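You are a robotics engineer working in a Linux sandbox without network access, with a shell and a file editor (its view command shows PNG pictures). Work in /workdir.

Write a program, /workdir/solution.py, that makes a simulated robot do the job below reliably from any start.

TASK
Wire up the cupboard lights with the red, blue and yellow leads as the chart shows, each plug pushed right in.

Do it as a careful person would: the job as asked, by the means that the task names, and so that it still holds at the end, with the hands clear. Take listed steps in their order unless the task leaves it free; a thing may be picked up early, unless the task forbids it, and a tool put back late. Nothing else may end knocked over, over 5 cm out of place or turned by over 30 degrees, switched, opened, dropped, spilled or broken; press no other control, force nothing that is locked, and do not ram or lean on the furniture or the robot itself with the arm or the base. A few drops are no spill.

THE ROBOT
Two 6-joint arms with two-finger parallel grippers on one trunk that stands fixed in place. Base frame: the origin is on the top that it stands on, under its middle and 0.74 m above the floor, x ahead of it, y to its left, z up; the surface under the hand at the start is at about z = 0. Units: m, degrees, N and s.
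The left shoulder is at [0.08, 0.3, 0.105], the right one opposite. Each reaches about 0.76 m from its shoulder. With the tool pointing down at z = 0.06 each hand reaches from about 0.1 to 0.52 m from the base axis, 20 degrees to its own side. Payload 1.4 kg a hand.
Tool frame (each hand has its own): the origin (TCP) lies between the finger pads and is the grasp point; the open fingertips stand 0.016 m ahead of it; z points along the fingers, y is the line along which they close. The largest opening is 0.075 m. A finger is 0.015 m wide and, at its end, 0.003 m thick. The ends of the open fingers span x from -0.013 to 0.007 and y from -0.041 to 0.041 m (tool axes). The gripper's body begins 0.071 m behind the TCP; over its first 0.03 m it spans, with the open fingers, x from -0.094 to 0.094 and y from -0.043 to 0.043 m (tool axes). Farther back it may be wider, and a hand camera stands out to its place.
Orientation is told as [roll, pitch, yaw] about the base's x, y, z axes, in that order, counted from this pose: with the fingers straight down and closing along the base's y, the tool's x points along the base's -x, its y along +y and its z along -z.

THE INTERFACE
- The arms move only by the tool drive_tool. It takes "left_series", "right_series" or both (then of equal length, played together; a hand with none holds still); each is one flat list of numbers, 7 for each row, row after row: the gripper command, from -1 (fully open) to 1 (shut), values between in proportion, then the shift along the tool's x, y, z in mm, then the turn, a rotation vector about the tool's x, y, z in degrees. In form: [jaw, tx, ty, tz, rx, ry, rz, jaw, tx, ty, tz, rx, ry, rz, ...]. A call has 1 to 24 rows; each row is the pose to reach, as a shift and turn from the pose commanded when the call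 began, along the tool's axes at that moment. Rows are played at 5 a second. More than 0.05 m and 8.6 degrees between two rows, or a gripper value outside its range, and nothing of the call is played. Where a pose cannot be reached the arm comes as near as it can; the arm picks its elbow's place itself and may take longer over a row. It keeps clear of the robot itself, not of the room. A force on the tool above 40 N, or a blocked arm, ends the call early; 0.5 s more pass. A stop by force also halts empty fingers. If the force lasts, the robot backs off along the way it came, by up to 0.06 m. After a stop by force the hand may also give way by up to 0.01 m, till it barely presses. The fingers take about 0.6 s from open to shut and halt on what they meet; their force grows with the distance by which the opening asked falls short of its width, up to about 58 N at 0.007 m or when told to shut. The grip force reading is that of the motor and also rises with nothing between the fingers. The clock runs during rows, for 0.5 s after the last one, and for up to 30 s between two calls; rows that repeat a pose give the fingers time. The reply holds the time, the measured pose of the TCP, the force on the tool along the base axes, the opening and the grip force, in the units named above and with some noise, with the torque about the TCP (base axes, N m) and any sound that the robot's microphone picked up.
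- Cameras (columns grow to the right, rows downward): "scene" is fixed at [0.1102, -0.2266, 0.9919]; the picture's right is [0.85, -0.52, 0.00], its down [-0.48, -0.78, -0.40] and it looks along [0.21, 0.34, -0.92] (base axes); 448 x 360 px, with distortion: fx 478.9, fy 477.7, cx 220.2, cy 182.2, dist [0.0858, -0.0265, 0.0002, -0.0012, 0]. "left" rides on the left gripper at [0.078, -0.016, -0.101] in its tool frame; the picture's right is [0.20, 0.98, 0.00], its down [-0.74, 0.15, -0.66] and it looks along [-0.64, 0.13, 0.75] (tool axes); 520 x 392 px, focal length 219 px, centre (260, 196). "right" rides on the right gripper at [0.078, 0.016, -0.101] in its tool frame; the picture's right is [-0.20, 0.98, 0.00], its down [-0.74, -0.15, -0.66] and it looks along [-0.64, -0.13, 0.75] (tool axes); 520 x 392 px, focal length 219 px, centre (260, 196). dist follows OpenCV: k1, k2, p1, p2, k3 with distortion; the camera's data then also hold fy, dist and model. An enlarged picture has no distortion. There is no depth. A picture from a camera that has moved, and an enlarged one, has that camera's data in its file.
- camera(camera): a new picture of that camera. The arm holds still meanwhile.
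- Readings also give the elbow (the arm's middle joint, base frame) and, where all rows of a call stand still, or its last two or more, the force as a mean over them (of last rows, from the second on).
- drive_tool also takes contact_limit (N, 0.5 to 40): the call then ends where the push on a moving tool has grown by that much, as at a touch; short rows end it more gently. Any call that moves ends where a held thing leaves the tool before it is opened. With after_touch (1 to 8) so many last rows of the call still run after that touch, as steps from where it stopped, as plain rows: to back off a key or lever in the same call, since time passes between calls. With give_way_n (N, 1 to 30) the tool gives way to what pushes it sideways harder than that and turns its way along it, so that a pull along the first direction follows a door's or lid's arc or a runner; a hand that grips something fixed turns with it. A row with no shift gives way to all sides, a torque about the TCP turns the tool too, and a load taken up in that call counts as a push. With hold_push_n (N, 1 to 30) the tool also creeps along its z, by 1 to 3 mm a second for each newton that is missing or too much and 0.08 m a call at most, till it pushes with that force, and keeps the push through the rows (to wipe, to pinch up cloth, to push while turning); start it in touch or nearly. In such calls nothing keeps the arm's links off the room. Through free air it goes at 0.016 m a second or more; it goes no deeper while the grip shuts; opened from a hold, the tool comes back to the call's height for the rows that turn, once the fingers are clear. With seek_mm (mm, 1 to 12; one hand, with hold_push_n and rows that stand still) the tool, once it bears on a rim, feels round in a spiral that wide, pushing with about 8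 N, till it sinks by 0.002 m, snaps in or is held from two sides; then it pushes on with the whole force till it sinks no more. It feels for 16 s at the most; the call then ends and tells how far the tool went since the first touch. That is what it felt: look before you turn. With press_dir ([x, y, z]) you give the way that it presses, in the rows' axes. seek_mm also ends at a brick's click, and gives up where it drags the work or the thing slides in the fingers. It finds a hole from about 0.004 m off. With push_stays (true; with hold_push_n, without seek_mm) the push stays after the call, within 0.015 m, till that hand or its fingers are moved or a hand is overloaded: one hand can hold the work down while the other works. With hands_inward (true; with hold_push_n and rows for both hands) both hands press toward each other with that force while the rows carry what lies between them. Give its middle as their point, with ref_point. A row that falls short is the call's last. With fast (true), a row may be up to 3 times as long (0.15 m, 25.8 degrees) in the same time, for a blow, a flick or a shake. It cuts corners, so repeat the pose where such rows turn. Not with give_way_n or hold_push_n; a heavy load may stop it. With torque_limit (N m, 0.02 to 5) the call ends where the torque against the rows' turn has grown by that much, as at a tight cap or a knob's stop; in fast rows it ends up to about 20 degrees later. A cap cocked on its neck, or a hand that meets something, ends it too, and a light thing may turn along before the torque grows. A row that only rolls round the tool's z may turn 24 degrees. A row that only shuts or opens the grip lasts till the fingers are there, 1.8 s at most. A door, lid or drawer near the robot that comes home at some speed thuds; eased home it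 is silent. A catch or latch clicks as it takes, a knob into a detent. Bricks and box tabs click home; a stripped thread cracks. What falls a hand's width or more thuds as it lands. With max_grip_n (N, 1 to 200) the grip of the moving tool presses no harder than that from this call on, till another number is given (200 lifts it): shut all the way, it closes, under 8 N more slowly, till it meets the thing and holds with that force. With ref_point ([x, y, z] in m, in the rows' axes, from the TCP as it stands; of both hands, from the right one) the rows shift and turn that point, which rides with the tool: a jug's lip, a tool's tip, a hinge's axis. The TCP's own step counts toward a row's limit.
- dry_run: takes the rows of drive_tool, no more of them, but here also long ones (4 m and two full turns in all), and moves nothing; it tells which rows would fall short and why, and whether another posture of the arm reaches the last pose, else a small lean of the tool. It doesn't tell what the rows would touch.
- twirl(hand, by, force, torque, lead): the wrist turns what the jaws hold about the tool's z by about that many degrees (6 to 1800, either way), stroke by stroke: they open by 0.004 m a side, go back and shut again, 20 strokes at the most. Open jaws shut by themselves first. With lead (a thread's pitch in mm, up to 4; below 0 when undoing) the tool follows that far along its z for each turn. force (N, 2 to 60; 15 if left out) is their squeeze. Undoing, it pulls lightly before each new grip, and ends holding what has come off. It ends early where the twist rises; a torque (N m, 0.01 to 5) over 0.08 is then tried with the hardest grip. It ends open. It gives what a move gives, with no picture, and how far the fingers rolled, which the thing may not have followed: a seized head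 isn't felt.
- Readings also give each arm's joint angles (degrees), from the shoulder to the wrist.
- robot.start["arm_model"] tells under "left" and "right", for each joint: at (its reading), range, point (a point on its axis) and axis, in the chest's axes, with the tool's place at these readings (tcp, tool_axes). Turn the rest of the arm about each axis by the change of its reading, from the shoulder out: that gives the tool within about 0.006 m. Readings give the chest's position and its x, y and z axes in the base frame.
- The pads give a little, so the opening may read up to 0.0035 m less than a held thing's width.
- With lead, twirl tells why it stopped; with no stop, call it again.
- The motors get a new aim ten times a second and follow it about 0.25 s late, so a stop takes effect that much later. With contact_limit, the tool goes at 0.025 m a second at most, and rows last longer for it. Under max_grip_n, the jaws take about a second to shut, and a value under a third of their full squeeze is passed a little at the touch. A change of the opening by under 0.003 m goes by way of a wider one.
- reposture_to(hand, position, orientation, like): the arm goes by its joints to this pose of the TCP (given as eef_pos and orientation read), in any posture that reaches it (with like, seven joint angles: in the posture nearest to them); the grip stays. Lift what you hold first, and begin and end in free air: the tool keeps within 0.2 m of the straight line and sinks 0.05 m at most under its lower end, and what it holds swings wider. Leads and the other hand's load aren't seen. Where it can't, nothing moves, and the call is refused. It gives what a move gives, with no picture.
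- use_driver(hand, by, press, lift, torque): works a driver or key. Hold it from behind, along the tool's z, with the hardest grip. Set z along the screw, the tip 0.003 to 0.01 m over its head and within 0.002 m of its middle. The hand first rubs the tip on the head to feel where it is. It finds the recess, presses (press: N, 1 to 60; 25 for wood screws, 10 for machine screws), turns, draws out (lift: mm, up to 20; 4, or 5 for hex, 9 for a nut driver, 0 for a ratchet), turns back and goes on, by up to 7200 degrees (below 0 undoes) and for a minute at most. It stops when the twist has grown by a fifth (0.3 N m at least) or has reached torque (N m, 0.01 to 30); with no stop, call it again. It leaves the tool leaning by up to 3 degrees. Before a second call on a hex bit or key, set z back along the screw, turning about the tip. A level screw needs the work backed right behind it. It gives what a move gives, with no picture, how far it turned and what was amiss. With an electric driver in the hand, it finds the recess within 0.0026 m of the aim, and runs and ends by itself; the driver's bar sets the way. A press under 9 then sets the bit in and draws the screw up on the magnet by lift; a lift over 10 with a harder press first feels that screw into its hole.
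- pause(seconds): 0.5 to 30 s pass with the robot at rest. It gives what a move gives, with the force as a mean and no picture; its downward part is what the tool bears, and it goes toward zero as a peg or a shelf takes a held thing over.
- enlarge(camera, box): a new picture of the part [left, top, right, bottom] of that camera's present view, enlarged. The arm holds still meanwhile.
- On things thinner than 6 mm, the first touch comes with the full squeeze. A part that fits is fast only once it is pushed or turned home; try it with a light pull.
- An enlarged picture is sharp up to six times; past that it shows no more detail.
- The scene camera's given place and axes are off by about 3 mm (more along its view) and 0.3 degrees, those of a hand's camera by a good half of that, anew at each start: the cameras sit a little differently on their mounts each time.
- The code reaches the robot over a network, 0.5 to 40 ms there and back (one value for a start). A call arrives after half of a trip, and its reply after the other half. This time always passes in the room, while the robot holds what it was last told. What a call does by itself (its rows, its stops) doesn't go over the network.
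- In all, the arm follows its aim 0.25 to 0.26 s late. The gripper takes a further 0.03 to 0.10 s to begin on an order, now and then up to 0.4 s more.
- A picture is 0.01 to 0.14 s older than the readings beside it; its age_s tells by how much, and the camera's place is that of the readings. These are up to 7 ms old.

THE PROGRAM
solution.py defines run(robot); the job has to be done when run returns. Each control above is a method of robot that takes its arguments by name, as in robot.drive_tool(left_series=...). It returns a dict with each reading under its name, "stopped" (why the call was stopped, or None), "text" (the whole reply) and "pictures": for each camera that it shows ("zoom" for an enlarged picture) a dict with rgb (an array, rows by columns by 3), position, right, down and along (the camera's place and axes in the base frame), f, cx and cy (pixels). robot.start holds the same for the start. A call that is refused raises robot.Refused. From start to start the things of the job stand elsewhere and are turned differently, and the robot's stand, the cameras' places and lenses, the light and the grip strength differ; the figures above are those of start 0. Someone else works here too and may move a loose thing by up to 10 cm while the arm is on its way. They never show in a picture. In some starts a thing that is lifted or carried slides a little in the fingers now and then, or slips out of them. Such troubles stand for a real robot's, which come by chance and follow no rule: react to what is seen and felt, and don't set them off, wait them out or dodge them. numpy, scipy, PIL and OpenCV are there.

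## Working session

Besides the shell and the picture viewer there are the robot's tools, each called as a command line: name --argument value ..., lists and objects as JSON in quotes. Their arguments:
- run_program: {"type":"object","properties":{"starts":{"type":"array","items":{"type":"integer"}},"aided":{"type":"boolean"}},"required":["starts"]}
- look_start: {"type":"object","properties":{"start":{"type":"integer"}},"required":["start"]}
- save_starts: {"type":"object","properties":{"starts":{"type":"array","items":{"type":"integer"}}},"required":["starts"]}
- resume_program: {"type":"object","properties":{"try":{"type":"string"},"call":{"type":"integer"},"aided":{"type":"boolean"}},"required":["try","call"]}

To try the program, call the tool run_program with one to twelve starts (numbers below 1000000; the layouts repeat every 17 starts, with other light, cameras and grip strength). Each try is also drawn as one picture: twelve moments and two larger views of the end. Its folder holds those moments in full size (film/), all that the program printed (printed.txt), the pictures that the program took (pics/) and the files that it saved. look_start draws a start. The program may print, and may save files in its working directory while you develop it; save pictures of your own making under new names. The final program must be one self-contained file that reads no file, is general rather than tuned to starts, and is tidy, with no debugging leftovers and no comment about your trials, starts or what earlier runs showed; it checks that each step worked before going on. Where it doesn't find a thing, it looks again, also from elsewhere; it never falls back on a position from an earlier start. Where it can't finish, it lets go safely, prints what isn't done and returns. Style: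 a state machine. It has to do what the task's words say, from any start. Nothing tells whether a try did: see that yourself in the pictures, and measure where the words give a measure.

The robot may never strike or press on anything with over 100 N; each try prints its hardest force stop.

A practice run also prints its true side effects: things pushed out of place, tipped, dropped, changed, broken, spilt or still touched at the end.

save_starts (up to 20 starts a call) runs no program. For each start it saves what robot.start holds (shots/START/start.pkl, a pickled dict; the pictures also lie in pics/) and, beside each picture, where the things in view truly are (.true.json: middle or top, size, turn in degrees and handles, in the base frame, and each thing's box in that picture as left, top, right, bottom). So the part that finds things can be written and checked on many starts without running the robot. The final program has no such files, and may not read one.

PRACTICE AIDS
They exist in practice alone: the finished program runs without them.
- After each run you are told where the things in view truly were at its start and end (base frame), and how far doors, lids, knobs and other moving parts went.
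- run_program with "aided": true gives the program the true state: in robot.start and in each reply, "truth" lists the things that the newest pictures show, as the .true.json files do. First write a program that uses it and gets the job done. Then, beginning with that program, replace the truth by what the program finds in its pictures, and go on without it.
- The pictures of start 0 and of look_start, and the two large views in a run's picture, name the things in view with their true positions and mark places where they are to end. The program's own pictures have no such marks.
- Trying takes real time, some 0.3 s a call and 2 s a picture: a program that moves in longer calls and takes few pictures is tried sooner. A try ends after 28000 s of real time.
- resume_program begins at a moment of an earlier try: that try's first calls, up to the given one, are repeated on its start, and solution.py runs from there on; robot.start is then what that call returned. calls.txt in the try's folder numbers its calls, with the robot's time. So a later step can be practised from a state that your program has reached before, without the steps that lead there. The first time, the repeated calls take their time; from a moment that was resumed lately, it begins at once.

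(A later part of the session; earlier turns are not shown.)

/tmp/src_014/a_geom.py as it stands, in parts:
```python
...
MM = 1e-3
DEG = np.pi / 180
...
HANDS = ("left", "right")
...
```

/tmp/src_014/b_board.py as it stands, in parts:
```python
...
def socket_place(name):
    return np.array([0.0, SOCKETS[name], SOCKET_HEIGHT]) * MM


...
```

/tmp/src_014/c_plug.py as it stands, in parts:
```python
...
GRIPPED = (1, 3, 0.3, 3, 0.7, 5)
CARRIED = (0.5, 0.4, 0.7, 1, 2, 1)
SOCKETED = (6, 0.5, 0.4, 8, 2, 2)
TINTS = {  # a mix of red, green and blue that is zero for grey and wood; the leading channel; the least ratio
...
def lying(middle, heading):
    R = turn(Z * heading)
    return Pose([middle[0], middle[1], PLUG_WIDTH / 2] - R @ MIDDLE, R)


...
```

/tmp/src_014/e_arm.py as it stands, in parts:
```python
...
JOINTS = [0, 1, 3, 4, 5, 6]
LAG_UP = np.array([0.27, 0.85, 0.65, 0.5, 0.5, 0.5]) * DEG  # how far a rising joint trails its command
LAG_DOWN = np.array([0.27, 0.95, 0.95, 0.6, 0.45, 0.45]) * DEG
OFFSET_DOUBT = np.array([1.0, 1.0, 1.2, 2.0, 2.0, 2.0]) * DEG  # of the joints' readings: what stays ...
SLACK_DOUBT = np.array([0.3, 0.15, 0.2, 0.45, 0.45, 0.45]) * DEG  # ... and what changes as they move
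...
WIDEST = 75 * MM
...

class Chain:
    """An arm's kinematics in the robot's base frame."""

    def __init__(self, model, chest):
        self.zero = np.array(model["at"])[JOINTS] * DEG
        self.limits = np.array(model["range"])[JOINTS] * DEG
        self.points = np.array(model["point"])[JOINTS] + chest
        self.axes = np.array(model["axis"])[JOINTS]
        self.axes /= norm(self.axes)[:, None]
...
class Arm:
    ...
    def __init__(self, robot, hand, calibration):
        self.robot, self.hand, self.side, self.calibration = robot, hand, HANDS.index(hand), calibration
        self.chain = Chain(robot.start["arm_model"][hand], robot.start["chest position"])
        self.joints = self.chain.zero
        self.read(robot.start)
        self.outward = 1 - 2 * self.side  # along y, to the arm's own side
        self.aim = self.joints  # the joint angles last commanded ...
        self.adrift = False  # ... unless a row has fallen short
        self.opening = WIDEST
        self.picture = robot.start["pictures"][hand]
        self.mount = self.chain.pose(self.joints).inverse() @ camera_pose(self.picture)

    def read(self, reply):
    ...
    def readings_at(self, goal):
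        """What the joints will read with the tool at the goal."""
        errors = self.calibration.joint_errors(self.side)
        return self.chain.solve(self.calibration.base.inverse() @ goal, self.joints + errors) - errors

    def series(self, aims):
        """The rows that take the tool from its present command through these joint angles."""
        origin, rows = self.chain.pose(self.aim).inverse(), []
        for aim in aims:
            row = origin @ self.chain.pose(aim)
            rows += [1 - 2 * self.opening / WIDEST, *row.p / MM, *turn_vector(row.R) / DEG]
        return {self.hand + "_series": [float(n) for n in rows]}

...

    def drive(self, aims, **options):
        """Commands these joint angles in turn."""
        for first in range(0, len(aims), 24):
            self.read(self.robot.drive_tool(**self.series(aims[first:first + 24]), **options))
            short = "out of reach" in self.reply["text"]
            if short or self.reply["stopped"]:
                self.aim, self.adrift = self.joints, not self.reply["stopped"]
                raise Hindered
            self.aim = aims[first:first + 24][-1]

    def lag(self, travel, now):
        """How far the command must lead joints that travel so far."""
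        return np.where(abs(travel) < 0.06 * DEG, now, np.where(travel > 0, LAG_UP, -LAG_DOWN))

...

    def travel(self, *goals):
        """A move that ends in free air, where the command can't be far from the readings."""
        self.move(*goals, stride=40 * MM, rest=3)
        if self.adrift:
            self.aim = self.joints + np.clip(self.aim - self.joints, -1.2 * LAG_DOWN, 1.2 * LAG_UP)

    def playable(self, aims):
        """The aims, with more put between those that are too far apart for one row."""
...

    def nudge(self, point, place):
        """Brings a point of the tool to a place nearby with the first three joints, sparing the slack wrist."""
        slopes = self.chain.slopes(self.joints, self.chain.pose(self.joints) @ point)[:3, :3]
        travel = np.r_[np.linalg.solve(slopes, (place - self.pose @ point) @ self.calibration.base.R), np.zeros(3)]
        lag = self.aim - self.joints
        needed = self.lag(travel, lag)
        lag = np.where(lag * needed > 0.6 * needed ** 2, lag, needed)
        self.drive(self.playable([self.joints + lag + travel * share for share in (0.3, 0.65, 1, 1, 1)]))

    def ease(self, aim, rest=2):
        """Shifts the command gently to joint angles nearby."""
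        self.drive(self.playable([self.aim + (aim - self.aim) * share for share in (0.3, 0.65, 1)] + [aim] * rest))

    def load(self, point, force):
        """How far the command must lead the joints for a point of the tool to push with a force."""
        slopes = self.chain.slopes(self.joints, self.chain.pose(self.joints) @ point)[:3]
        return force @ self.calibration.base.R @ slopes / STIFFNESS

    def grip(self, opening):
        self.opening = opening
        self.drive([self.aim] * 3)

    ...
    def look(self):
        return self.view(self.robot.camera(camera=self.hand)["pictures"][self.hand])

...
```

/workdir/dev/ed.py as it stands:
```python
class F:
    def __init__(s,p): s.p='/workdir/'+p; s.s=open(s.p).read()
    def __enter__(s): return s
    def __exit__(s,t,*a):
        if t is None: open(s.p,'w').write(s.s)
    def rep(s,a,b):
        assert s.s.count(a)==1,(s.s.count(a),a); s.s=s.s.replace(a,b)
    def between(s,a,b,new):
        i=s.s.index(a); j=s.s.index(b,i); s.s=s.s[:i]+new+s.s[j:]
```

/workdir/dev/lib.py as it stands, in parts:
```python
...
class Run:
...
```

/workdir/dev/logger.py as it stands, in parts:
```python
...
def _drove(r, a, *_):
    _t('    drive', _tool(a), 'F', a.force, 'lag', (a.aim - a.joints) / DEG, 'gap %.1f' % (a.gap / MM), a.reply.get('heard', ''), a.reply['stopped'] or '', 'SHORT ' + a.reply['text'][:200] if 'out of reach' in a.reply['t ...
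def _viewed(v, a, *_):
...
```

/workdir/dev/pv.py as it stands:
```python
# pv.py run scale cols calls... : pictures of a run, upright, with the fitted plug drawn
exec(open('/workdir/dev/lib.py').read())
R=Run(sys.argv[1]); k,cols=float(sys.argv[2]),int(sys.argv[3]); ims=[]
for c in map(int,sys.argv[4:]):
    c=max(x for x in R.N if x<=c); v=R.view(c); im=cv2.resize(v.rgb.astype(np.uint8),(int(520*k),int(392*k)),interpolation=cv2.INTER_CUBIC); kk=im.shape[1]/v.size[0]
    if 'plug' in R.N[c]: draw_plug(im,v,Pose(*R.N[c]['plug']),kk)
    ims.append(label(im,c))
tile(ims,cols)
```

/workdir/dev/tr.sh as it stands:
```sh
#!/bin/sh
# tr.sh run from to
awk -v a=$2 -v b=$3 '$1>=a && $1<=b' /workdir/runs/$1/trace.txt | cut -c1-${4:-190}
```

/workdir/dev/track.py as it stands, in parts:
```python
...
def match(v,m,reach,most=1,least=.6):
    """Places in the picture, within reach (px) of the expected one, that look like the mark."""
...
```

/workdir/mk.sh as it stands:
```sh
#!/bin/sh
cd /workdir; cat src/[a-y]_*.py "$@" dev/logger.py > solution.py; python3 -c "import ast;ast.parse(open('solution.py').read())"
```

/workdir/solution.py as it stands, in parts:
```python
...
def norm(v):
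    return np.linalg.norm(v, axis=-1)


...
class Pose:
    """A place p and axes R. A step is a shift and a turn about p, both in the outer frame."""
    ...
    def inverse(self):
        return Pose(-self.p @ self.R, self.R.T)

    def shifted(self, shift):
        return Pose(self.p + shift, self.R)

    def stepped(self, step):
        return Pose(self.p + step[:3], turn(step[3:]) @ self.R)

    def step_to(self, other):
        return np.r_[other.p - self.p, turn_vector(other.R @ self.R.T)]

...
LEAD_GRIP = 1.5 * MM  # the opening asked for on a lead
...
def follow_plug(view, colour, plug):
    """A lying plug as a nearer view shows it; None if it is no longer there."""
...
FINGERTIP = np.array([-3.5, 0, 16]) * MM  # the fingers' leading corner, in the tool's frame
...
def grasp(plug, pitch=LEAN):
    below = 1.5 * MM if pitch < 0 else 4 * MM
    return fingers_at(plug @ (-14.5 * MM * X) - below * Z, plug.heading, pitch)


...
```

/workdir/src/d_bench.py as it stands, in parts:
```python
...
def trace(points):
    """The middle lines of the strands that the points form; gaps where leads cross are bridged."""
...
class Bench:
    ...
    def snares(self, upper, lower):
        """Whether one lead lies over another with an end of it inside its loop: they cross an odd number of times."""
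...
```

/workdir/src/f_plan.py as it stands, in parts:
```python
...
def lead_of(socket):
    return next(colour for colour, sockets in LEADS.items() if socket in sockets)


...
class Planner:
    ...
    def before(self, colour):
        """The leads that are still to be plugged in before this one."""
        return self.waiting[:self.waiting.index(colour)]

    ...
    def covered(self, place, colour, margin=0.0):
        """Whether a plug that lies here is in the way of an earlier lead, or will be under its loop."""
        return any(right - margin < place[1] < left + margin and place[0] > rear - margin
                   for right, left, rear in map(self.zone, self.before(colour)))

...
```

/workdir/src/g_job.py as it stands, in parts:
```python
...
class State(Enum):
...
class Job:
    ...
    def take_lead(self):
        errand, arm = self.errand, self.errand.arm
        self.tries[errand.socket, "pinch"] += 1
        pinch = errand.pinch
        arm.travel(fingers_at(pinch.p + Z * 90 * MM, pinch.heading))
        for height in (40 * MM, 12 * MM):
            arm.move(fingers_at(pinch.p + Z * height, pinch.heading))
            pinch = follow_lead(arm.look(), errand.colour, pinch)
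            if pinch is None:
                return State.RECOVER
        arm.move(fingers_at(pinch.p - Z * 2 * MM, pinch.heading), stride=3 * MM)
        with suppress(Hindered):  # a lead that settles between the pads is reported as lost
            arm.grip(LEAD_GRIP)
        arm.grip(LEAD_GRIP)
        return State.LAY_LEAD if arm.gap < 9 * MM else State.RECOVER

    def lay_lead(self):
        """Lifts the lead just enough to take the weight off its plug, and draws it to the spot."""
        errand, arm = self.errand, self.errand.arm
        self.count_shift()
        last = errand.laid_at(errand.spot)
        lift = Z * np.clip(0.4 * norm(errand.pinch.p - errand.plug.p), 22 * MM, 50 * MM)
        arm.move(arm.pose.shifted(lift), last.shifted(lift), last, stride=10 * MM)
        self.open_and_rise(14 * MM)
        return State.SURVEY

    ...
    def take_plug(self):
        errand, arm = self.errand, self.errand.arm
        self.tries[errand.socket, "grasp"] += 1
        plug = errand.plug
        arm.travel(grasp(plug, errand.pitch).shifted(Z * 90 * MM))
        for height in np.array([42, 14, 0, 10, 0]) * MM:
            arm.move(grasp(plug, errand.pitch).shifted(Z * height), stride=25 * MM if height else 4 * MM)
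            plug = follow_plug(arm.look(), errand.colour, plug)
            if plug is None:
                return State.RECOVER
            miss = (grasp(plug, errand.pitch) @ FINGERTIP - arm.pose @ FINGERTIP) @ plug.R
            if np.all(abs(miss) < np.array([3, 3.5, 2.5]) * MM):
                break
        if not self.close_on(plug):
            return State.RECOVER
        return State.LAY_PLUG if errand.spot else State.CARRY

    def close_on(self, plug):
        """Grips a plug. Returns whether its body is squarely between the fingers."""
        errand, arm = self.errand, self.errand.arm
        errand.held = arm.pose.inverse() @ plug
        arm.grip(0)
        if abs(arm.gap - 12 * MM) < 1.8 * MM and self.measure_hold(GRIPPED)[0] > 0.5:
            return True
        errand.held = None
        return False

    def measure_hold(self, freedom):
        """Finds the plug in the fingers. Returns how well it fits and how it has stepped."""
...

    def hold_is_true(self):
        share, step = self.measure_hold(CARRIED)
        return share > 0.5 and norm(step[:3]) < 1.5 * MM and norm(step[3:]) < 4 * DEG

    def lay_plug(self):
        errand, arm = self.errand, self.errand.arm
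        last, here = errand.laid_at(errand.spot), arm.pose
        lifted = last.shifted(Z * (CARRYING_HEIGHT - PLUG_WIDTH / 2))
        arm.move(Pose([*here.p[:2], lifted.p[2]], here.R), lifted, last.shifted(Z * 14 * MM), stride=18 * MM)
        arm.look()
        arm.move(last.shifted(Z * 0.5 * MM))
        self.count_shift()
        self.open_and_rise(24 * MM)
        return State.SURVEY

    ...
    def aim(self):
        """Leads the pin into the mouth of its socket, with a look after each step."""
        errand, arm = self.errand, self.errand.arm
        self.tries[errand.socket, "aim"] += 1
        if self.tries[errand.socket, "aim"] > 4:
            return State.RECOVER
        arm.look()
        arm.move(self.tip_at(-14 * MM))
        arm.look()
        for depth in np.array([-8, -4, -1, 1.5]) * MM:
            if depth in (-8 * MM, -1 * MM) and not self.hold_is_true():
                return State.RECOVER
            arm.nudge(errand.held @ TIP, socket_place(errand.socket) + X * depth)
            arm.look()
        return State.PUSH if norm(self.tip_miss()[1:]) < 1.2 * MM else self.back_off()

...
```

```bash
cd /workdir && cat > /tmp/e.py <<'EOF'
exec(open('/workdir/dev/ed.py').read())
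with F('src/f_plan.py') as f:
    f.between('''            later, earlier, y = lead_of(right)''','''    def in_the_way''','''            later, earlier, place, y = lead_of(right), lead_of(left), self.loose[right].place, self.loose[left].place[1]
            if earlier in self.before(later) and y < place[1] + 45 * MM and self.covered(place, later):
                astray = y < socket_place(right)[1] - 20 * MM and not self.bench.snares(later, earlier)
                if self.bench.snares(earlier, later) or astray and later != self.waiting[-1]:
                    yield left, place

''')
EOF
python3 /tmp/e.py; python3 dev/tplan.py | sed -n '5p;10p'; dev/tr.sh 014_start1 596 665 190
```

```text
4 bRpinch52/18>(-45,-174,0) yR32>(-157,-234,0) bR32>(-61,-198,0) bR32>(-52,-138,0) rR32 rL32 bR32 bR32 yLpinch60/18>(-52,228,0) yR32 yL32 0.6s 33
9 yRpinch72/18>(-157,-240,0) bR32>(-61,-246,0) bR32>(-52,-192,0) rR32 rL32 bR32 bR32 yR32 yL32 0.4s 20
596     drive r [ -28.8 -235.6   29.6] [  2.8 -14.   -2.2] F [-4.5 -0.4 -0.6] lag [-0.5 -0.1 -1.2  0.9 -0.2 -0.6] gap 12.0   
597     view 6 r [ -28.5 -234.8   29.3] [  3.  -14.1  -2.2] tip [-6.4  1.4  0.6] [ 1.1 -1.6 -0.6]
598     drive r [ -27.6 -237.6   24. ] [  2.5 -13.3  -2.4] F [-3.7 -0.4 -1.3] lag [-0.5  0.1 -1.4  1.  -0.3 -0.5] gap 12.0   
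599     view 4 r [ -27.9 -237.9   24.5] [  2.4 -13.3  -2.3] tip [-5.9 -1.7 -4.5] [ 0.6 -0.8 -0.9]
600     view 0 r [ -27.9 -237.9   24.5] [  2.4 -13.3  -2.3] tip [-5.9 -1.7 -4.5] [ 0.6 -0.8 -0.9]
600     locate [ -14.9 -236.5   26.4] h-1 share 0.85 step [-0.   0.   0.1] [ 0.4 -0.3  0. ]
601     drive r [ -22.4 -236.9   29.1] [  2.8 -14.   -2.5] F [-6.1 -0.5 -1.6] lag [-0.3 -0.  -1.1  0.7 -0.2 -0.4] gap 11.8   
602     view 5 r [ -22.3 -236.4   28.9] [  2.8 -14.1  -2.5] tip [-0.3 -0.3  0.3] [ 1.3 -1.9 -1. ]
603     drive r [ -23.2 -237.4   23.2] [  2.3 -13.2  -2.5] F [-5.2 -0.4 -1.2] lag [-0.3  0.2 -1.5  0.8 -0.3 -0.5] gap 11.8   
604     view 5 r [ -23.4 -237.2   23.5] [  2.3 -13.2  -2.5] tip [-1.3 -1.1 -5.4] [ 0.9 -1.  -1.1]
605     drive r [ -23.4 -237.2   23.3] [  2.2 -13.2  -2.5] F [ 0.2 -0.1  1.4] lag [-0.1 -0.   0.  -0.  -0.1 -0.1] gap 11.8   
606     drive r [ -44.1 -238.2   23.4] [  1.  -11.6  -1.1] F [ 4.4 -0.2 -0.4] lag [ 0.4 -1.8  0.3  1.1  0.5  0.8] gap 11.8   
606 STATE AIM -> AIM
607     view 3 r [ -43.6 -238.7   23.5] [  1.1 -11.6  -1.4] tip [-21.5  -2.3  -6.1] [-0.2  0.6 -0.3]
608     drive r [ -36.5 -237.1   24.6] [  1.  -11.5  -1.5] F [-5.2 -1.6 -1.3] lag [-0.2 -0.  -1.   0.7  0.4 -0.8] gap 11.8   
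609     view 3 r [ -36.8 -236.    24.9] [  1.1 -11.6  -1.3] tip [-14.7   0.5  -4.6] [-0.3  0.6 -0.1]
610     view 0 r [ -36.8 -236.    24.9] [  1.1 -11.6  -1.3] tip [-14.7   0.5  -4.6] [-0.3  0.6 -0.1]
610     locate [ -23.7 -234.5   26.5] h-0 share 0.83 step [-0.  -0.1  0. ] [ 0.3 -0.2 -0.2]
611     drive r [ -32.5 -236.8   27.7] [  1.2 -12.1  -1.4] F [-4.7 -0.2 -0.2] lag [-0.4 -0.  -1.3  0.6  0.4 -0.6] gap 11.8   
612     view 3 r [ -32.8 -236.2   27.7] [  1.3 -12.   -1.4] tip [-10.7   0.1  -1.7] [ 0.2 -0.  -0.5]
613     drive r [ -27.2 -236.2   25.5] [  1.2 -11.8  -1.7] F [-4.6 -0.6 -1. ] lag [-0.5  0.2 -1.3  0.6  0.4 -0.6] gap 11.8   
614     view 4 r [ -27.  -235.8   25.7] [  1.2 -11.9  -1.6] tip [-4.9  0.5 -3.7] [ 0.1  0.2 -0.7]
615     view 0 r [ -27.  -235.8   25.7] [  1.2 -11.9  -1.6] tip [-4.9  0.5 -3.7] [ 0.1  0.2 -0.7]
615     locate [ -13.9 -234.4   27.3] h-1 share 0.82 step [-0.  0. -0.] [0.2 0.1 0. ]
616     drive r [ -24.2 -237.6   27.2] [  1.4 -12.3  -2.2] F [-1.4  0.8 -2.2] lag [-0.4 -1.  -1.6  0.7  0.4 -0.6] gap 11.8   
617     view 4 r [ -24.7 -237.5   27.1] [  1.3 -12.2  -2.1] tip [-2.5 -1.3 -2.2] [ 0.4 -0.1 -1.2]
618     drive r [ -21.9 -236.6   25.5] [  1.  -11.8  -2.1] F [-4.6 -0.2 -1.8] lag [-0.4 -0.  -1.4  0.3  0.3 -0.7] gap 11.8   
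619     view 4 r [ -21.9 -236.4   26. ] [  1.  -11.8  -2.1] tip [ 0.3 -0.3 -3.4] [ 0.2  0.3 -1.2]
620     drive r [ -22.1 -236.4   25.7] [  1.  -11.8  -2. ] F [-0.3  0.7  1.4] lag [-0.1  0.  -0.1  0.1  0.   0. ] gap 11.8   
621     drive r [ -43.9 -238.7   23.9] [  0.6 -11.7  -1. ] F [ 5.4 -0.   0.8] lag [ 0.5 -1.7  0.3  0.   0.4  0.6] gap 11.8   
621 STATE AIM -> AIM
622     view 3 r [ -43.2 -239.5   23.8] [  0.5 -11.7  -1.3] tip [-21.1  -3.1  -5.7] [-0.4  0.4 -0.5]
623     drive r [ -37.2 -238.3   23.7] [  0.6 -11.7  -1.1] F [-4.2 -1.  -0.6] lag [-0.1  0.4 -1.7  1.3 -0.6 -0.6] gap 11.8   
624     view 3 r [ -37.3 -237.1   23.9] [  0.7 -11.8  -0.9] tip [-15.2  -0.6  -5.6] [-0.2  0.3 -0.1]
625     view 0 r [ -37.3 -237.1   23.9] [  0.7 -11.8  -0.9] tip [-15.2  -0.6  -5.6] [-0.2  0.3 -0.1]
625     locate [ -24.2 -235.6   25.5] h-0 share 0.82 step [-0. -0.  0.] [ 0.1 -0.  -0.1]
626     drive r [ -29.8 -236.    29. ] [  1.1 -12.4  -1.2] F [-4.1  0.1 -1.7] lag [-0.2 -0.1 -1.1  0.8 -0.4 -0.5] gap 11.8   
627     view 4 r [ -29.4 -235.5   28.9] [  1.2 -12.4  -1.1] tip [-7.3  1.  -0.3] [ 0.4 -0.4 -0.3]
628     drive r [ -28.3 -235.7   24.8] [  0.8 -11.7  -1.1] F [-4.9 -1.4 -0.6] lag [-0.5  0.  -1.1  0.7 -0.4 -0.5] gap 11.8   
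629     view 4 r [ -28.4 -235.6   24.9] [  0.8 -11.8  -1.1] tip [-6.3  0.9 -4.5] [ 0.1  0.3 -0.4]
630     view 0 r [ -28.4 -235.6   24.9] [  0.8 -11.8  -1.1] tip [-6.3  0.9 -4.5] [ 0.1  0.3 -0.4]
630     locate [ -15.3 -234.1   26.5] h-0 share 0.84 step [ 0.  0. -0.] [0. 0. 0.]
631     drive r [ -22.4 -236.9   28.9] [  1.3 -12.6  -1.9] F [-3.   0.4 -1.6] lag [-0.4 -1.1 -1.1  0.7 -0.3 -0.5] gap 11.8   
632     view 4 r [ -22.9 -237.    28.7] [  1.2 -12.5  -1.8] tip [-0.8 -0.8 -0.5] [ 0.4 -0.4 -1. ]
633     drive r [ -22.6 -237.4   23.7] [  0.7 -11.7  -1.7] F [-5.2 -1.3 -0.6] lag [-0.4 -0.  -1.2  0.7 -0.4 -0.4] gap 11.8   
634     view 5 r [ -22.7 -237.1   24.2] [  0.8 -11.7  -1.7] tip [-0.6 -0.9 -5.2] [ 0.   0.4 -1. ]
635     drive r [ -22.5 -236.8   24. ] [  0.8 -11.8  -1.7] F [-1.1 -0.2  1.3] lag [-0.1 -0.  -0.   0.1 -0.1 -0.1] gap 11.8   
636     drive r [ -44.7 -238.4   23.8] [  0.2 -11.3  -0.9] F [4.5 0.7 1.4] lag [ 0.4 -1.9  0.5  0.7  0.4  0.4] gap 11.8   
636 STATE AIM -> AIM
637     view 3 r [ -44.2 -239.1   23.9] [  0.2 -11.3  -1.1] tip [-22.1  -2.7  -5.7] [-0.5  0.7 -0.5]
638     drive r [ -36.9 -237.1   24.7] [  0.4 -11.4  -1.1] F [-4.1 -1.2 -1.1] lag [-0.2  0.1 -1.1  0.7 -0.5 -0.9] gap 11.8   
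639     view 3 r [ -37.  -236.    24.9] [  0.5 -11.5  -0.9] tip [-14.9   0.5  -4.7] [-0.3  0.6 -0.2]
640     view 0 r [ -37.  -236.    24.9] [  0.5 -11.5  -0.9] tip [-14.9   0.5  -4.7] [-0.3  0.6 -0.2]
640     locate [ -23.9 -234.5   26.4] h-0 share 0.84 step [ 0. -0.  0.] [ 0.1 -0.1 -0.1]
641     drive r [ -30.5 -236.2   24.3] [  0.6 -11.5  -1.1] F [-3.3 -0.3  0.1] lag [-0.2 -0.3 -0.8  0.7 -0.3 -0.5] gap 11.8   
642     view 4 r [ -30.2 -235.5   24.2] [  0.7 -11.5  -1. ] tip [-8.1  0.9 -5.3] [ 0.   0.5 -0.4]
643     drive r [ -28.8 -237.    25.3] [  0.8 -11.6  -1.3] F [-0.9  0.9 -2. ] lag [-0.3 -1.5 -1.1  0.6 -0.2 -0.5] gap 11.8   
644     view 3 r [ -29.1 -236.9   25.2] [  0.7 -11.6  -1.3] tip [-7.  -0.6 -4.4] [ 0.1  0.4 -0.7]
645     view 0 r [ -29.1 -236.9   25.2] [  0.7 -11.6  -1.3] tip [-7.  -0.6 -4.4] [ 0.1  0.4 -0.7]
645     locate [ -16.  -235.5   26.7] h-1 share 0.83 step [-0.  0. -0.] [0.  0.1 0.1]
646     drive r [ -26.2 -237.7   23.3] [  0.5 -11.4  -1.7] F [-4.3  0.2 -0.9] lag [-0.3  0.  -1.4  0.6 -0.3 -0.5] gap 11.8   
647     view 4 r [ -26.3 -237.6   23.6] [  0.6 -11.3  -1.7] tip [-4.2 -1.4 -6.1] [-0.   0.7 -1. ]
648     drive r [ -21.  -236.5   29.5] [  0.9 -12.2  -1.9] F [-0.8 -0.4 -3.7] lag [-0.3 -1.1 -1.2  0.2 -0.4 -0.5] gap 11.8   
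649     view 4 r [ -21.  -236.2   29.8] [  0.9 -12.3  -1.8] tip [ 1.1 -0.1  0.5] [ 0.2 -0.2 -1.1]
649 STATE AIM -> PUSH
650     drive r [ -20.6 -236.8   29.8] [  0.7 -12.4  -1. ] F [-5.9 -0.6 -6.5] lag [-0.5 -0.9 -1.9 -1.3  0.3 -0.8] gap 11.8   
651     view 4 r [ -20.9 -236.6   29.8] [  0.8 -12.3  -1. ] tip [ 1.2 -0.1  0.5] [ 0.1 -0.2 -0.3]
652     drive r [ -20.  -236.6   30.2] [  0.8 -12.4  -1. ] F [-9.  -1.3 -5.5] lag [-0.7 -1.  -2.6 -4.2  1.4 -0.9] gap 11.8   
653     view 4 r [ -21.  -236.6   30. ] [  0.7 -12.2  -0.9] tip [ 1.1 -0.1  0.7] [ 0.1 -0.1 -0.2]
654     drive r [ -19.1 -236.7   30.2] [  0.8 -12.6  -0.8] F [-10.1   0.3  -6.7] lag [-0.9 -1.  -3.4 -6.8  2.6 -0.7] gap 11.8   
655     view 4 r [ -20.  -236.7   30. ] [  0.8 -12.4  -0.8] tip [ 2.1 -0.2  0.8] [ 0.1 -0.4 -0.1]
656     drive r [ -16.7 -237.    29.9] [  0.6 -12.6  -0.7] F [-14.1  -0.5  -6.8] lag [-1.2 -1.3 -4.  -9.5  3.5 -0.5] gap 11.8   
657     view 4 r [ -17.7 -236.7   29.8] [  0.7 -12.4  -0.6] tip [ 4.4 -0.1  0.6] [ 0.  -0.3  0.1]
658     drive r [ -15.7 -236.3   30.4] [  0.6 -12.2  -0.6] F [-14.3   0.6  -7.9] lag [ -1.6  -1.4  -4.7 -12.8   4.7  -0.5] gap 11.8   
659     view 4 r [ -16.8 -236.8   30. ] [  0.5 -12.   -0.6] tip [ 5.3 -0.2  0.6] [-0.2  0.1  0. ]
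660     drive r [ -10.6 -236.7   29.8] [  0.9 -13.   -1.1] F [-19.3  -0.8  -8.7] lag [ -1.8  -1.8  -5.7 -17.    6.4  -0.6] gap 11.8 snap  
661     view 4 r [ -12.8 -236.7   29.6] [  0.8 -12.5  -0.9] tip [ 9.3 -0.2  0.4] [ 0.1 -0.5 -0.2]
661 STATE PUSH -> LET_GO
662     drive r [ -16.1 -237.    28.3] [  0.6 -11.8  -0.5] F [-2.  -1.3  0.9] lag [-0.2 -0.1 -0.2 -0.7  0.2  0.3] gap 11.8   
663     drive r [ -13.  -236.5   28.7] [  0.9 -12.5  -0.6] F [-0.4 -1.3  1. ] lag [-0.1 -0.  -0.2 -0.1  0.2  0.3] gap 23.8   
664     drive r [ -16.3 -236.3   67.2] [  1.1 -12.9  -0.7] F [ 0.2 -0.7 -1.7] lag [ 0.5 -1.5 -0.8  0.9  0.3  0.7] gap 23.8   
665     view 7 r [ -15.4 -237.5   67.3] [  1.  -13.1  -1.2] 
```

```bash
cd /workdir && cat > dev/lagfit.py <<'EOF'
exec(open('/workdir/dev/lib.py').read())
import re
data=[]
for d in sorted(glob.glob('runs/01[2-9]_*')+glob.glob('runs/02*')):
    log=pickle.load(open(d+'/log.pkl','rb')); seq={'l':[],'r':[]}; last={h[0]:np.array(log[0][2][h+'_joint angles'])[JOINTS] for h in HANDS}; pend=[]
    for line in open(d+'/trace.txt'):
        m=re.match(r'(\d+) +drive (\w) .*lag \[(.*?)\]',line)
        if m:
            c=int(m[1]); h=m[2]; H=dict(l='left',r='right')[h]
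            if log[c][0]!='drive_tool' or 'refused' in log[c][2]: continue
            q=np.array(log[c][2][H+'_joint angles'])[JOINTS]; rows=len(log[c][1][H+'_series'])//7
            e=dict(dq=q-last[h],lag=np.array(m[3].split(),float),rows=rows,same=log[c][1][H+'_series'][-7:]==log[c][1][H+'_series'][:7]); last[h]=q; seq[h].append(e); pend.append(e)
        m=re.match(r'\d+ STATE (\w+)',line)
        if m:
            for k,e in enumerate(pend): e['state']=m[1]; e['k']=k
            pend=[]
    data+=[(d,h,s) for h,s in seq.items()]
def ev(gb,gh,states,show=False):
    E=[]
    for d,h,s in data:
        b=(LAG_UP-LAG_DOWN)/2/DEG; hf=(LAG_UP+LAG_DOWN)/2/DEG; ee=[]
        for e in s:
            st=e.get('state'); sg=np.sign(e['dq']); ok=abs(e['dq'])>.15; err=e['lag']-(b+sg*hf)
            if st=='AIM' and 1<=e['k']<=3: ee.append(np.where(ok,err,np.nan)[:3])
            if st in states and not e['same'] and not(st=='AIM' and e['k']>3):
                err=np.clip(err,-.8,.8)*ok; b=b+gb*err; hf=hf+gh*err*sg
        if show and ee: print(d,h,np.sqrt(np.nanmean(np.square(ee),0)),b[:3],hf[:3])
        E+=ee
    E=np.array(E); return np.sqrt(np.nanmean(E**2,0)),np.nanpercentile(abs(E),95,axis=0)
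print('fixed',*ev(0,0,[]))
for states in (['AIM'],['AIM','CARRY'],['AIM','CARRY','TAKE_PLUG']):
    for gb,gh in ((.15,.15),(.25,.25),(.35,.35),(.3,.1),(.5,.2)): print(states,gb,gh,*ev(gb,gh,states))
ev(.25,.25,['AIM'],True)
EOF
python3 dev/lagfit.py 2>&1 | grep -v Warn
```

```text
fixed [0.16 0.39 0.46] [0.33 0.85 1.19]
['AIM'] 0.15 0.15 [0.14 0.27 0.4 ] [0.27 0.59 0.84]
['AIM'] 0.25 0.25 [0.14 0.26 0.38] [0.28 0.51 0.68]
['AIM'] 0.35 0.35 [0.14 0.25 0.37] [0.27 0.46 0.58]
['AIM'] 0.3 0.1 [0.14 0.26 0.39] [0.27 0.56 0.77]
['AIM'] 0.5 0.2 [0.14 0.25 0.37] [0.27 0.46 0.58]
['AIM', 'CARRY'] 0.15 0.15 [0.13 0.26 0.38] [0.23 0.6  0.65]
['AIM', 'CARRY'] 0.25 0.25 [0.12 0.24 0.35] [0.24 0.47 0.66]
['AIM', 'CARRY'] 0.35 0.35 [0.12 0.23 0.34] [0.24 0.38 0.72]
['AIM', 'CARRY'] 0.3 0.1 [0.12 0.24 0.36] [0.24 0.48 0.66]
['AIM', 'CARRY'] 0.5 0.2 [0.12 0.23 0.34] [0.24 0.47 0.72]
['AIM', 'CARRY', 'TAKE_PLUG'] 0.15 0.15 [0.12 0.25 0.35] [0.26 0.46 0.62]
['AIM', 'CARRY', 'TAKE_PLUG'] 0.25 0.25 [0.12 0.27 0.33] [0.23 0.48 0.64]
['AIM', 'CARRY', 'TAKE_PLUG'] 0.35 0.35 [0.12 0.29 0.34] [0.25 0.54 0.65]
['AIM', 'CARRY', 'TAKE_PLUG'] 0.3 0.1 [0.12 0.28 0.31] [0.23 0.57 0.59]
['AIM', 'CARRY', 'TAKE_PLUG'] 0.5 0.2 [0.13 0.33 0.33] [0.26 0.75 0.66]
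runs/012_start14 l [0.1  0.09 0.17] [ 0.04 -0.02 -0.16] [0.23 0.93 0.81]
runs/012_start14 r [0.14 0.19 0.16] [ 0.02 -0.06 -0.15] [0.25 0.89 0.8 ]
runs/012_start16 l [0.27 0.4  0.84] [ 0.18  0.3  -0.62] [0.34 1.25 1.27]
runs/012_start16 r [0.16 0.36 0.23] [-0.01  0.04 -0.41] [0.28 0.99 1.06]
runs/014_start0 l [0.14 0.12 0.1 ] [ 0.08 -0.14 -0.2 ] [0.26 0.81 0.85]
runs/014_start0 r [0.07 0.14 0.16] [-0.01 -0.05 -0.15] [0.28 0.9  0.8 ]
runs/014_start1 l [0.21 0.33 0.52] [-0.07  0.19 -0.63] [0.3  1.14 1.28]
runs/014_start1 r [0.12 0.32 0.25] [-0.01 -0.51 -0.27] [0.28 0.44 0.92]
runs/014_start2 l [0.14 0.19 0.14] [-0.05 -0.14 -0.13] [0.32 0.81 0.78]
runs/014_start2 r [0.07 0.14 0.25] [-0.02 -0.1  -0.19] [0.29 0.85 0.84]
runs/014_start3 l [0.14 0.35 1.44] [ 0.05  0.12 -0.71] [0.22 1.07 1.36]
runs/014_start3 r [0.23 0.4  0.26] [ 0.19  0.23 -0.12] [0.08 1.18 0.77]
runs/014_start4 l [0.02 0.22 0.13] [-0.01 -0.07 -0.22] [0.28 0.88 0.87]
runs/014_start4 r [0.14 0.17 0.18] [ 0.07 -0.01  0.11] [0.2  0.94 0.54]
runs/014_start5 l [0.1  0.14 0.11] [ 0.07 -0.09 -0.15] [0.27 0.86 0.8 ]
runs/014_start5 r [0.11 0.15 0.3 ] [-0.04 -0.02 -0.19] [0.31 0.93 0.84]
```

```bash
cd /workdir && grep -h "drive" runs/01[1-4]*/trace.txt | sed -E 's/.*gap ([0-9.]+) /\1 /' | grep -E "[a-z]" | grep -v "snap *$" | cut -c1-160 | sed -E 's/^[0-9.]+ //' | sort | uniq -c | sort -rn | head; grep -h -B3 -A3 "left the\|no longer\|slipped" runs/014_start[0125]/trace.txt | cut -c1-200 | head -60
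```

```text
      3  stopped in row 2 (right hand): the held thing left the tool; the commanded pose is now the measured one 
      2  stopped in row 3 (right hand): the held thing left the tool; the commanded pose is now the measured one 
      1  stopped in row 8 (right hand): the force on the tool passed its limit at 40 N (the readings are from after the stop); the commanded pose is now the measur
      1  stopped in row 6 (left hand): the arm was blocked; the commanded pose is now the measured one 
      1  stopped in row 5 (right hand): the arm was blocked; the commanded pose is now the measured one SHORT clock: 531.0
      1  stopped in row 5 (right hand): the arm was blocked; the commanded pose is now the measured one SHORT clock: 435.4
      1  stopped in row 3 (right hand): the force on the tool passed its limit at 40 N (the readings are from after the stop); the commanded pose is now the measur
      1  stopped in row 2 (left hand): the held thing left the tool; the commanded pose is now the measured one 
      1  stopped in row 15 (right hand): the held thing left the tool; the commanded pose is now the measured one 
      1   SHORT clock: 758.4
312     view 4 r [ -92.1 -240.8    9.6] [ -0.2  -0.1 -72.6] 
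312     lead [ -91.2 -240.7    0. ] h-73
313     drive r [ -91.8 -241.3    0.6] [ -0.   -0.1 -72.8] F [-0.1  0.4  7.2] lag [-0.4  1.3  1.  -1.5  0.3  0.7] gap 18.2   
314     drive r [ -91.5 -241.2    0.8] [ -0.    0.1 -72.8] F [ 0.8 -0.   0.8] lag [0. 0. 0. 0. 0. 0.] gap 3.1  stopped in row 2 (right hand): the held thing left the tool; the commanded pose is now th
315     drive r [ -91.8 -241.5    0.9] [ -0.    0.  -72.8] F [0.3 0.7 0.8] lag [-0.   0.1 -0.1 -0.   0.  -0. ] gap 0.8   
315 STATE TAKE_LEAD -> LAY_LEAD
316     drive r [ -90.5 -241.3   11.9] [  0.4   0.1 -72.9] F [0.5 0.4 1.9] lag [0. 0. 0. 0. 0. 0.] gap 3.1  stopped in row 3 (right hand): the held thing left the tool; the commanded pose is now the m
316 STATE LAY_LEAD -> HINDERED
317     drive r [ -89.1 -241.1   11.7] [  0.6   0.  -72.9] F [-0.8  0.6  1.8] lag [ 0.  -0.1  0.1  0.2 -0.   0. ] gap 18.2   
318     drive r [ -89.2 -240.5   87.3] [  0.4   0.  -72.8] F [ 0.3 -0.6 -2.2] lag [-0.2 -1.2 -1.3  0.9 -0.  -0.1] gap 18.2   
```

```bash
cd /workdir && for r in runs/014_start*; do echo $r $(grep -c . $r/trace.txt) $(grep "STATE" $r/trace.txt | awk '$5=="RECOVER"{printf "%s:%s ",$1,$3}'); done; grep -h -B4 "TAKE_PLUG -> RECOVER" runs/014_start[0125]/trace.txt | cut -c1-150
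```

```text
runs/014_start0 525
runs/014_start1 861
runs/014_start2 506
runs/014_start3 538 86:TAKE_PLUG 172:TAKE_PLUG
runs/014_start4 1432 41:TAKE_PLUG 398:TAKE_LEAD 547:TAKE_PLUG 621:AIM 689:TAKE_PLUG 712:TAKE_PLUG 735:TAKE_PLUG 768:TAKE_PLUG 787:TAKE_PLUG 806:TAKE_PLUG 837:TAKE_PLUG 868:TAKE_PLUG 889:TAKE_PLUG 920:TAKE_PLUG 951:TAKE_PLUG 982:TAKE_PLUG 1026:TAKE_PLUG 1047:TAKE_PLUG 1091:TAKE_PLUG 1135:TAKE_PLUG
runs/014_start5 527
```

```bash
cd /workdir && grep -n -B12 -A3 "passed its limit" runs/014_start3/trace.txt | cut -c1-210; grep -h "blocked" runs/01*/trace.txt | cut -c1-150;  grep -l "blocked" runs/01*/trace.txt
```

```text
125-98     view 6 r [ -98.5 -159.5   38.5] [ -0.3 -14.9 -53.5] 
126-98     follow [ -90.9 -172.8    6.6] h-56
127-99     drive r [-100.8 -162.1   14.2] [ -1.  -15.1 -55.4] F [-0.5 -0.4  1.8] lag [ 0.2  0.   0.4 -0.2  0.5  0.5] gap 32.4   
128-100     view 5 r [-100.1 -161.6   14.2] [ -0.7 -15.1 -55.2] 
129-100     follow [ -90.9 -173.7    6.7] h-56
130-101     drive r [-102.3 -163.5    3.1] [ -0.8 -15.2 -55.3] F [ 0.4 -0.5  5.2] lag [ 0.   0.7  0.4 -0.8  0.4  0.5] gap 32.4   
131-102     view 4 r [-101.6 -162.9    3. ] [ -0.6 -15.1 -55.2] 
132-102     follow [ -92.5 -172.3    6.6] h-57
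133-103     drive r [-101.3 -163.6    2.8] [ -0.6 -15.3 -56.2] F [0.4 0.2 5.5] lag [ 0.1  0.6  0.4 -0.9  0.4 -0.4] gap 12.2   
134-104     view 0 r [-101.3 -163.6    2.8] [ -0.6 -15.3 -56.2] tip [-87.7 -99.8 -24.5] [  0.1  -0.7 -58. ]
135-104     locate [ -95.5 -176.     6.5] h-58 share 0.52 step [-3.1 -2.9  0.1] [-0.   0.1  0.2]
136-104 STATE TAKE_PLUG -> CARRY
137:105     drive r [ -76.9 -145.4   44.4] [  5.4 -15.7 -57.7] F [2.8 2.7 0.3] lag [0. 0. 0. 0. 0. 0.] gap 12.2  stopped in row 8 (right hand): the force on the tool passed its limit at 40 N (the readings are f
138-105 STATE CARRY -> HINDERED
139-106     drive r [ -76.5 -145.2   43.9] [  5.6 -15.7 -57.9] F [2.5 3.  1.1] lag [ 0.   0.  -0.2  0.3 -0.  -0.1] gap 12.2   
140-108 STATE RECOVER -> LAY_PLUG
457     drive r [-131.8  -89.   123.4] [-0.1 -8.   1.4] F [-0.1  1.2  1.4] lag [0. 0. 0. 0. 0. 0.] gap 75.1  stopped in row 5 (right hand): the arm wa
547     drive r [-135.7  -86.9  121.5] [-0.5 -7.7  1.4] F [0.4 0.8 0.6] lag [0. 0. 0. 0. 0. 0.] gap 75.1  stopped in row 5 (right hand): the arm was b
86     drive l [-26.3  90.   26.2] [  0.9 -12.8  -1.7] F [ 0.3 -0.9  0.3] lag [0. 0. 0. 0. 0. 0.] gap 12.0  stopped in row 6 (left hand): the arm was 
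runs/012_start14/trace.txt
runs/012_start16/trace.txt
```

```bash
cd /workdir && python3 - <<'EOF'
exec(open('/workdir/dev/lib.py').read())
R=Run('014_start3')
print(R.log[105][2]['text'][:900])
print(np.array(R.log[105][1]['right_series']).reshape(-1,7)[:12].round(1))
print(sorted(c for c in R.N if 95<c<120))
EOF
python3 dev/pv.py 014_start3 1 3 96 102 110; dev/tr.sh 014_start3 106 112 170
```

```text
clock: 111.5
left_eef_pos: [0.2838, 0.3088, 0.1602]
left_orientation: [-0.7, -8.7, -2.2]
left_contact_force: [-0.8, -0.1, -0.3]
left_moment: [0.04, 0.02, 0.01]
left_finger_gap: 0.0749
left_grasp_force: 0.0
left_joint angles: [-2.4, -8.3, 0.0, 103.4, 76.2, 88.6, -4.5]
left_elbow: [0.0422, 0.2989, 0.3659]
right_eef_pos: [0.2947, -0.0925, 0.0553]
right_orientation: [-1.1, -14.6, -54.0]
right_contact_force: [2.7, 2.8, 0.3]
right_moment: [0.01, 0.07, 0.03]
right_finger_gap: 0.0122
right_grasp_force: 54.0
right_joint angles: [41.3, 12.0, 0.0, 106.0, 64.5, 104.4, 95.7]
right_elbow: [0.116, -0.2499, 0.363]
right joints allow a turn about the tool's z of: [20.0, -220.0]
chest position: [-0.0, -0.0, 0.105]
chest axes: [[1.0, 0.0, 0.0], [0.0, 1.0, 0.0], [0.0, 0.0, 1.0]]
stops so far: 1, the hardest at 40 N
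stopped in row 8 (right hand): the force on the tool passed its limit at 40 N (the readings a
[[  1.   -5.6   1.1 -23.4  -1.4   0.1   0.3]
 [  1.   -8.3  -0.6 -33.9  -1.4   0.1   0.3]
 [  1.  -11.   -2.2 -44.4  -1.4   0.1   0.3]
 [  1.  -13.7  -3.9 -54.9  -1.4   0.1   0.3]
 [  1.  -13.7  -3.9 -54.9  -1.4   0.1   0.3]
 [  1.   -8.2   7.2 -48.1  -2.   -0.3  -4.8]
 [  1.   -5.7  13.9 -49.3  -3.2  -0.4  -9.5]
 [  1.   -3.2  20.6 -50.6  -4.5  -0.6 -14.2]
 [  1.    2.1  27.  -52.5  -5.7   0.2 -18.9]
 [  1.    4.7  33.7 -53.7  -7.    0.1 -23.6]
 [  1.    7.2  40.5 -55.   -8.2  -0.1 -28.3]
 [  1.    9.8  47.3 -56.2  -9.4  -0.2 -33. ]]
[98, 100, 102, 104, 110, 115, 117]
106     drive r [ -76.5 -145.2   43.9] [  5.6 -15.7 -57.9] F [2.5 3.  1.1] lag [ 0.   0.  -0.2  0.3 -0.  -0.1] gap 12.2   
108 STATE RECOVER -> LAY_PLUG
109     drive r [-58.  -85.3  21.4] [  0.3 -16.   -1.1] F [-0.1  0.7  2. ] lag [ 0.7  1.2  0.6 -0.  -1.  -0.9] gap 11.9   
110     view 5 r [-57.5 -86.7  20.5] [  0.3 -15.8  -1.3] 
111     drive r [-57.5 -84.9   8.3] [  0.3 -15.8  -1.1] F [-0.9 -0.4  2.1] lag [ 0.8  1.   1.  -0.5 -0.9 -0.9] gap 11.9   
112     drive r [-57.2 -84.3   7.6] [  0.5 -15.9  -0.9] F [ 1.4 -0.6  1.6] lag [ 0.8  1.   0.7  0.  -0.8 -0.6] gap 24.1   
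```

View /workdir/v/a.png

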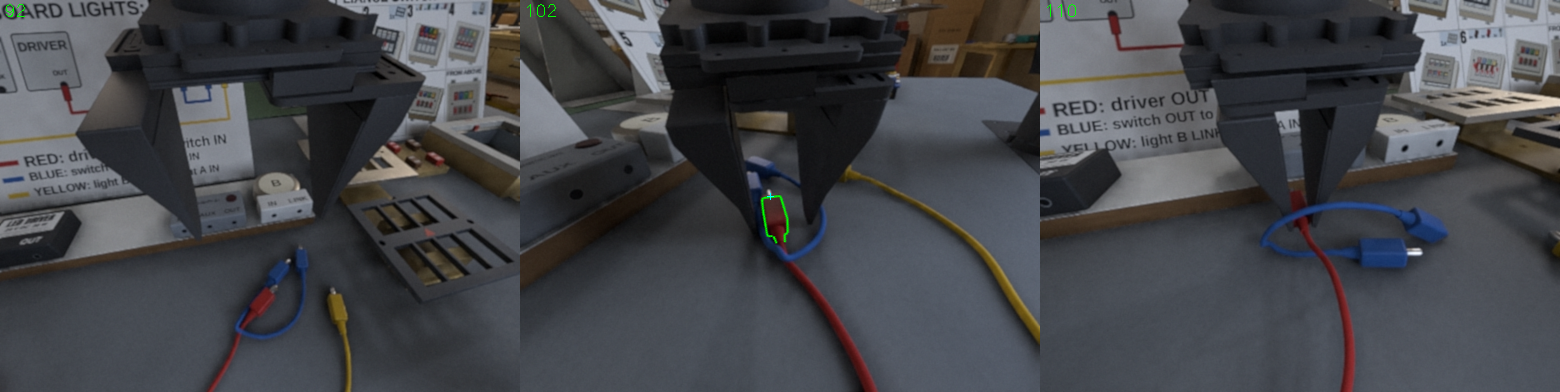

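```bash
cd /workdir && cat > /tmp/e.py <<'EOF'
exec(open('/workdir/dev/ed.py').read())
with F('src/e_arm.py') as f:
    f.between('LAG_UP =','OFFSET_DOUBT','''LAGS = np.array([  # how far a joint's command leads it as it falls and as it rises, until the arm knows better
    [-0.27, -0.95, -0.95, -0.6, -0.45, -0.45],
    [0.27, 0.85, 0.65, 0.5, 0.5, 0.5],
]) * DEG
''')
    f.rep('''class Chain:''','''class Slipped(Hindered):
    """The fingers lost touch with what they held."""


class Chain:''')
    f.rep('''        self.opening = WIDEST
''','''        self.lags = LAGS.copy()
        self.opening = WIDEST
''')
    f.rep('''                raise Hindered
''','''                raise Slipped if "left the tool" in str(self.reply["stopped"]) else Hindered
''')
    f.between('''    def lag(self''','''    def travel(self''','''    def lag(self, sense):
        """How far the command must lead joints that last fell (-1), rose (1) or stand still (0)."""
        return np.select([sense < 0, sense > 0], self.lags, self.aim - self.joints)

    def learn_lag(self, sense):
        for way, lags, usual in zip((-1, 1), self.lags, LAGS):
            change = 0.7 * np.clip(self.aim - self.joints - lags, -0.8 * DEG, 0.8 * DEG)
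            lags[:] = np.clip(lags + change * (sense == way), usual - 1.2 * DEG, usual + 1.2 * DEG)

    def move(self, *goals, stride=25 * MM, rest=4):
        """Goes through the goals on straight lines."""
        aims, pose, joints, sense = [], self.pose, self.joints, np.zeros(6)
        for goal in goals:
            step = pose.step_to(goal)
            count = int(max(norm(step[:3]) / stride, norm(step[3:]) / (5 * DEG))) + 1
            for share in np.arange(1, count + 1) / count:
                ahead = self.readings_at(pose.stepped(step * share))
                sense = np.where(abs(ahead - joints) < 0.06 * DEG, sense, np.sign(ahead - joints))
                joints = ahead
                aims.append(joints + self.lag(sense))
            pose, last_leg = goal, joints - self.readings_at(pose)
        self.drive(self.playable(aims + aims[-1:] * rest))
        self.learn_lag(sense * (sense * last_leg > 1.5 * DEG))

''')
    f.rep("-1.2 * LAG_DOWN, 1.2 * LAG_UP)","*(1.2 * LAGS))")
    f.between('''        lag = self.aim - self.joints
        needed''','''    def ease''','''        sense = np.sign(travel) * (abs(travel) > 0.06 * DEG)
        needed, lag = self.lag(sense), self.aim - self.joints
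        lag = np.where(sense * (needed - lag) < 0.3 * DEG, lag, needed)
        self.drive(self.playable([self.joints + lag + travel * share for share in (0.3, 0.65, 1, 1, 1)]))
        self.learn_lag(sense * (abs(travel) > 0.15 * DEG) * free)

''')
    f.rep('def nudge(self, point, place):','def nudge(self, point, place, free):')
    f.rep("def drive(self, aims, **options):","def drive(self, aims):")
    f.rep("self.series(aims[first:first + 24]), **options))","self.series(aims[first:first + 24])))")
with F('src/c_plug.py') as f:
    f.rep('SOCKETED =','SLID = (3, 1, 3, 2, 8, 4)\nSOCKETED =')
with F('src/g_job.py') as f:
    f.rep('''        with suppress(Hindered):  # a lead''','''        with suppress(Slipped):  # a lead''')
    f.rep('''        arm.move(arm.pose.shifted(lift), last.shifted(lift), last, stride=10 * MM)
''','''        for goal in (arm.pose.shifted(lift), last.shifted(lift), last):
            for _ in range(4):
                with suppress(Slipped):
                    arm.move(goal, stride=10 * MM, rest=1)
                    break
''')
    f.rep('''        arm.grip(LEAD_GRIP)
        return State.LAY_LEAD''','''        with suppress(Slipped):
            arm.grip(LEAD_GRIP)
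        return State.LAY_LEAD''')
    f.rep('''            plug = follow_plug(arm.look(), errand.colour, plug)
            if plug is None:
''','''            plug = follow_plug(arm.look(), errand.colour, plug) or (plug if height < 12 * MM else None)
            if plug is None:
''')
    f.rep("self.measure_hold(GRIPPED)[0] > 0.5:","self.measure_hold(GRIPPED)[0] > 0.35:")
    f.between('''    def hold_is_true''','''    def lay_plug''','''    def hold_is_good(self):
        """Whether the plug, wherever it may have slid in the fingers, is still held well enough to be pushed in."""
        share, step = self.measure_hold(CARRIED)
        if share < 0.6 or norm(step[:3]) > MM or norm(step[3:]) > 3 * DEG:
            share, _ = self.measure_hold(SLID)
        tool, best = self.errand.held.inverse(), grasp(lying((0, 0), 0))
        slide = tool @ FINGERTIP - lying((0, 0), 0).inverse() @ best @ FINGERTIP
        tilt = tool.step_to(best)[3:]
        return share > 0.5 and np.all(abs(slide) < np.array([6, 3, 4]) * MM) and norm(tilt) < 10 * DEG

''')
    f.rep('''        if self.tries[errand.socket, "aim"] > 4:''','''        if self.tries[errand.socket, "aim"] > 6:''')
    f.rep('''not self.hold_is_true():''','''not self.hold_is_good():''')
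    f.rep("socket_place(errand.socket) + X * depth)\n","socket_place(errand.socket) + X * depth, free=depth < 0)\n")
EOF
python3 /tmp/e.py; python3 - <<'EOF'
exec(open('/workdir/dev/ed.py').read())
with F('src/g_job.py') as f:
    f.between('''        tool, best = self.errand.held''','''    def lay_plug''','''        tool, best = self.errand.held.inverse(), grasp(Pose(np.zeros(3)))
        slide, tilt = tool @ FINGERTIP - best @ FINGERTIP, tool.step_to(best)[3:]
        return share > 0.5 and np.all(abs(slide) < np.array([6, 3, 4]) * MM) and norm(tilt) < 10 * DEG

''')
with F('dev/logger.py') as f:
    f.rep("'gap %.1f' % (a.gap / MM)","'gap %.1f' % (a.gap / MM)")
EOF
./mk.sh; grep -n "LAG_" src/*.py; grep -n "options" src/*.py; python3 -m pyflakes solution.py 2>/dev/null | head
```

```text
(no output)
```

```bash
cd /workdir && sed -i 's/sense \* last_leg > 1.5 \* DEG/sense * last_leg > 0.3 * DEG/' src/e_arm.py && ./mk.sh
```

```text
(no output)
```

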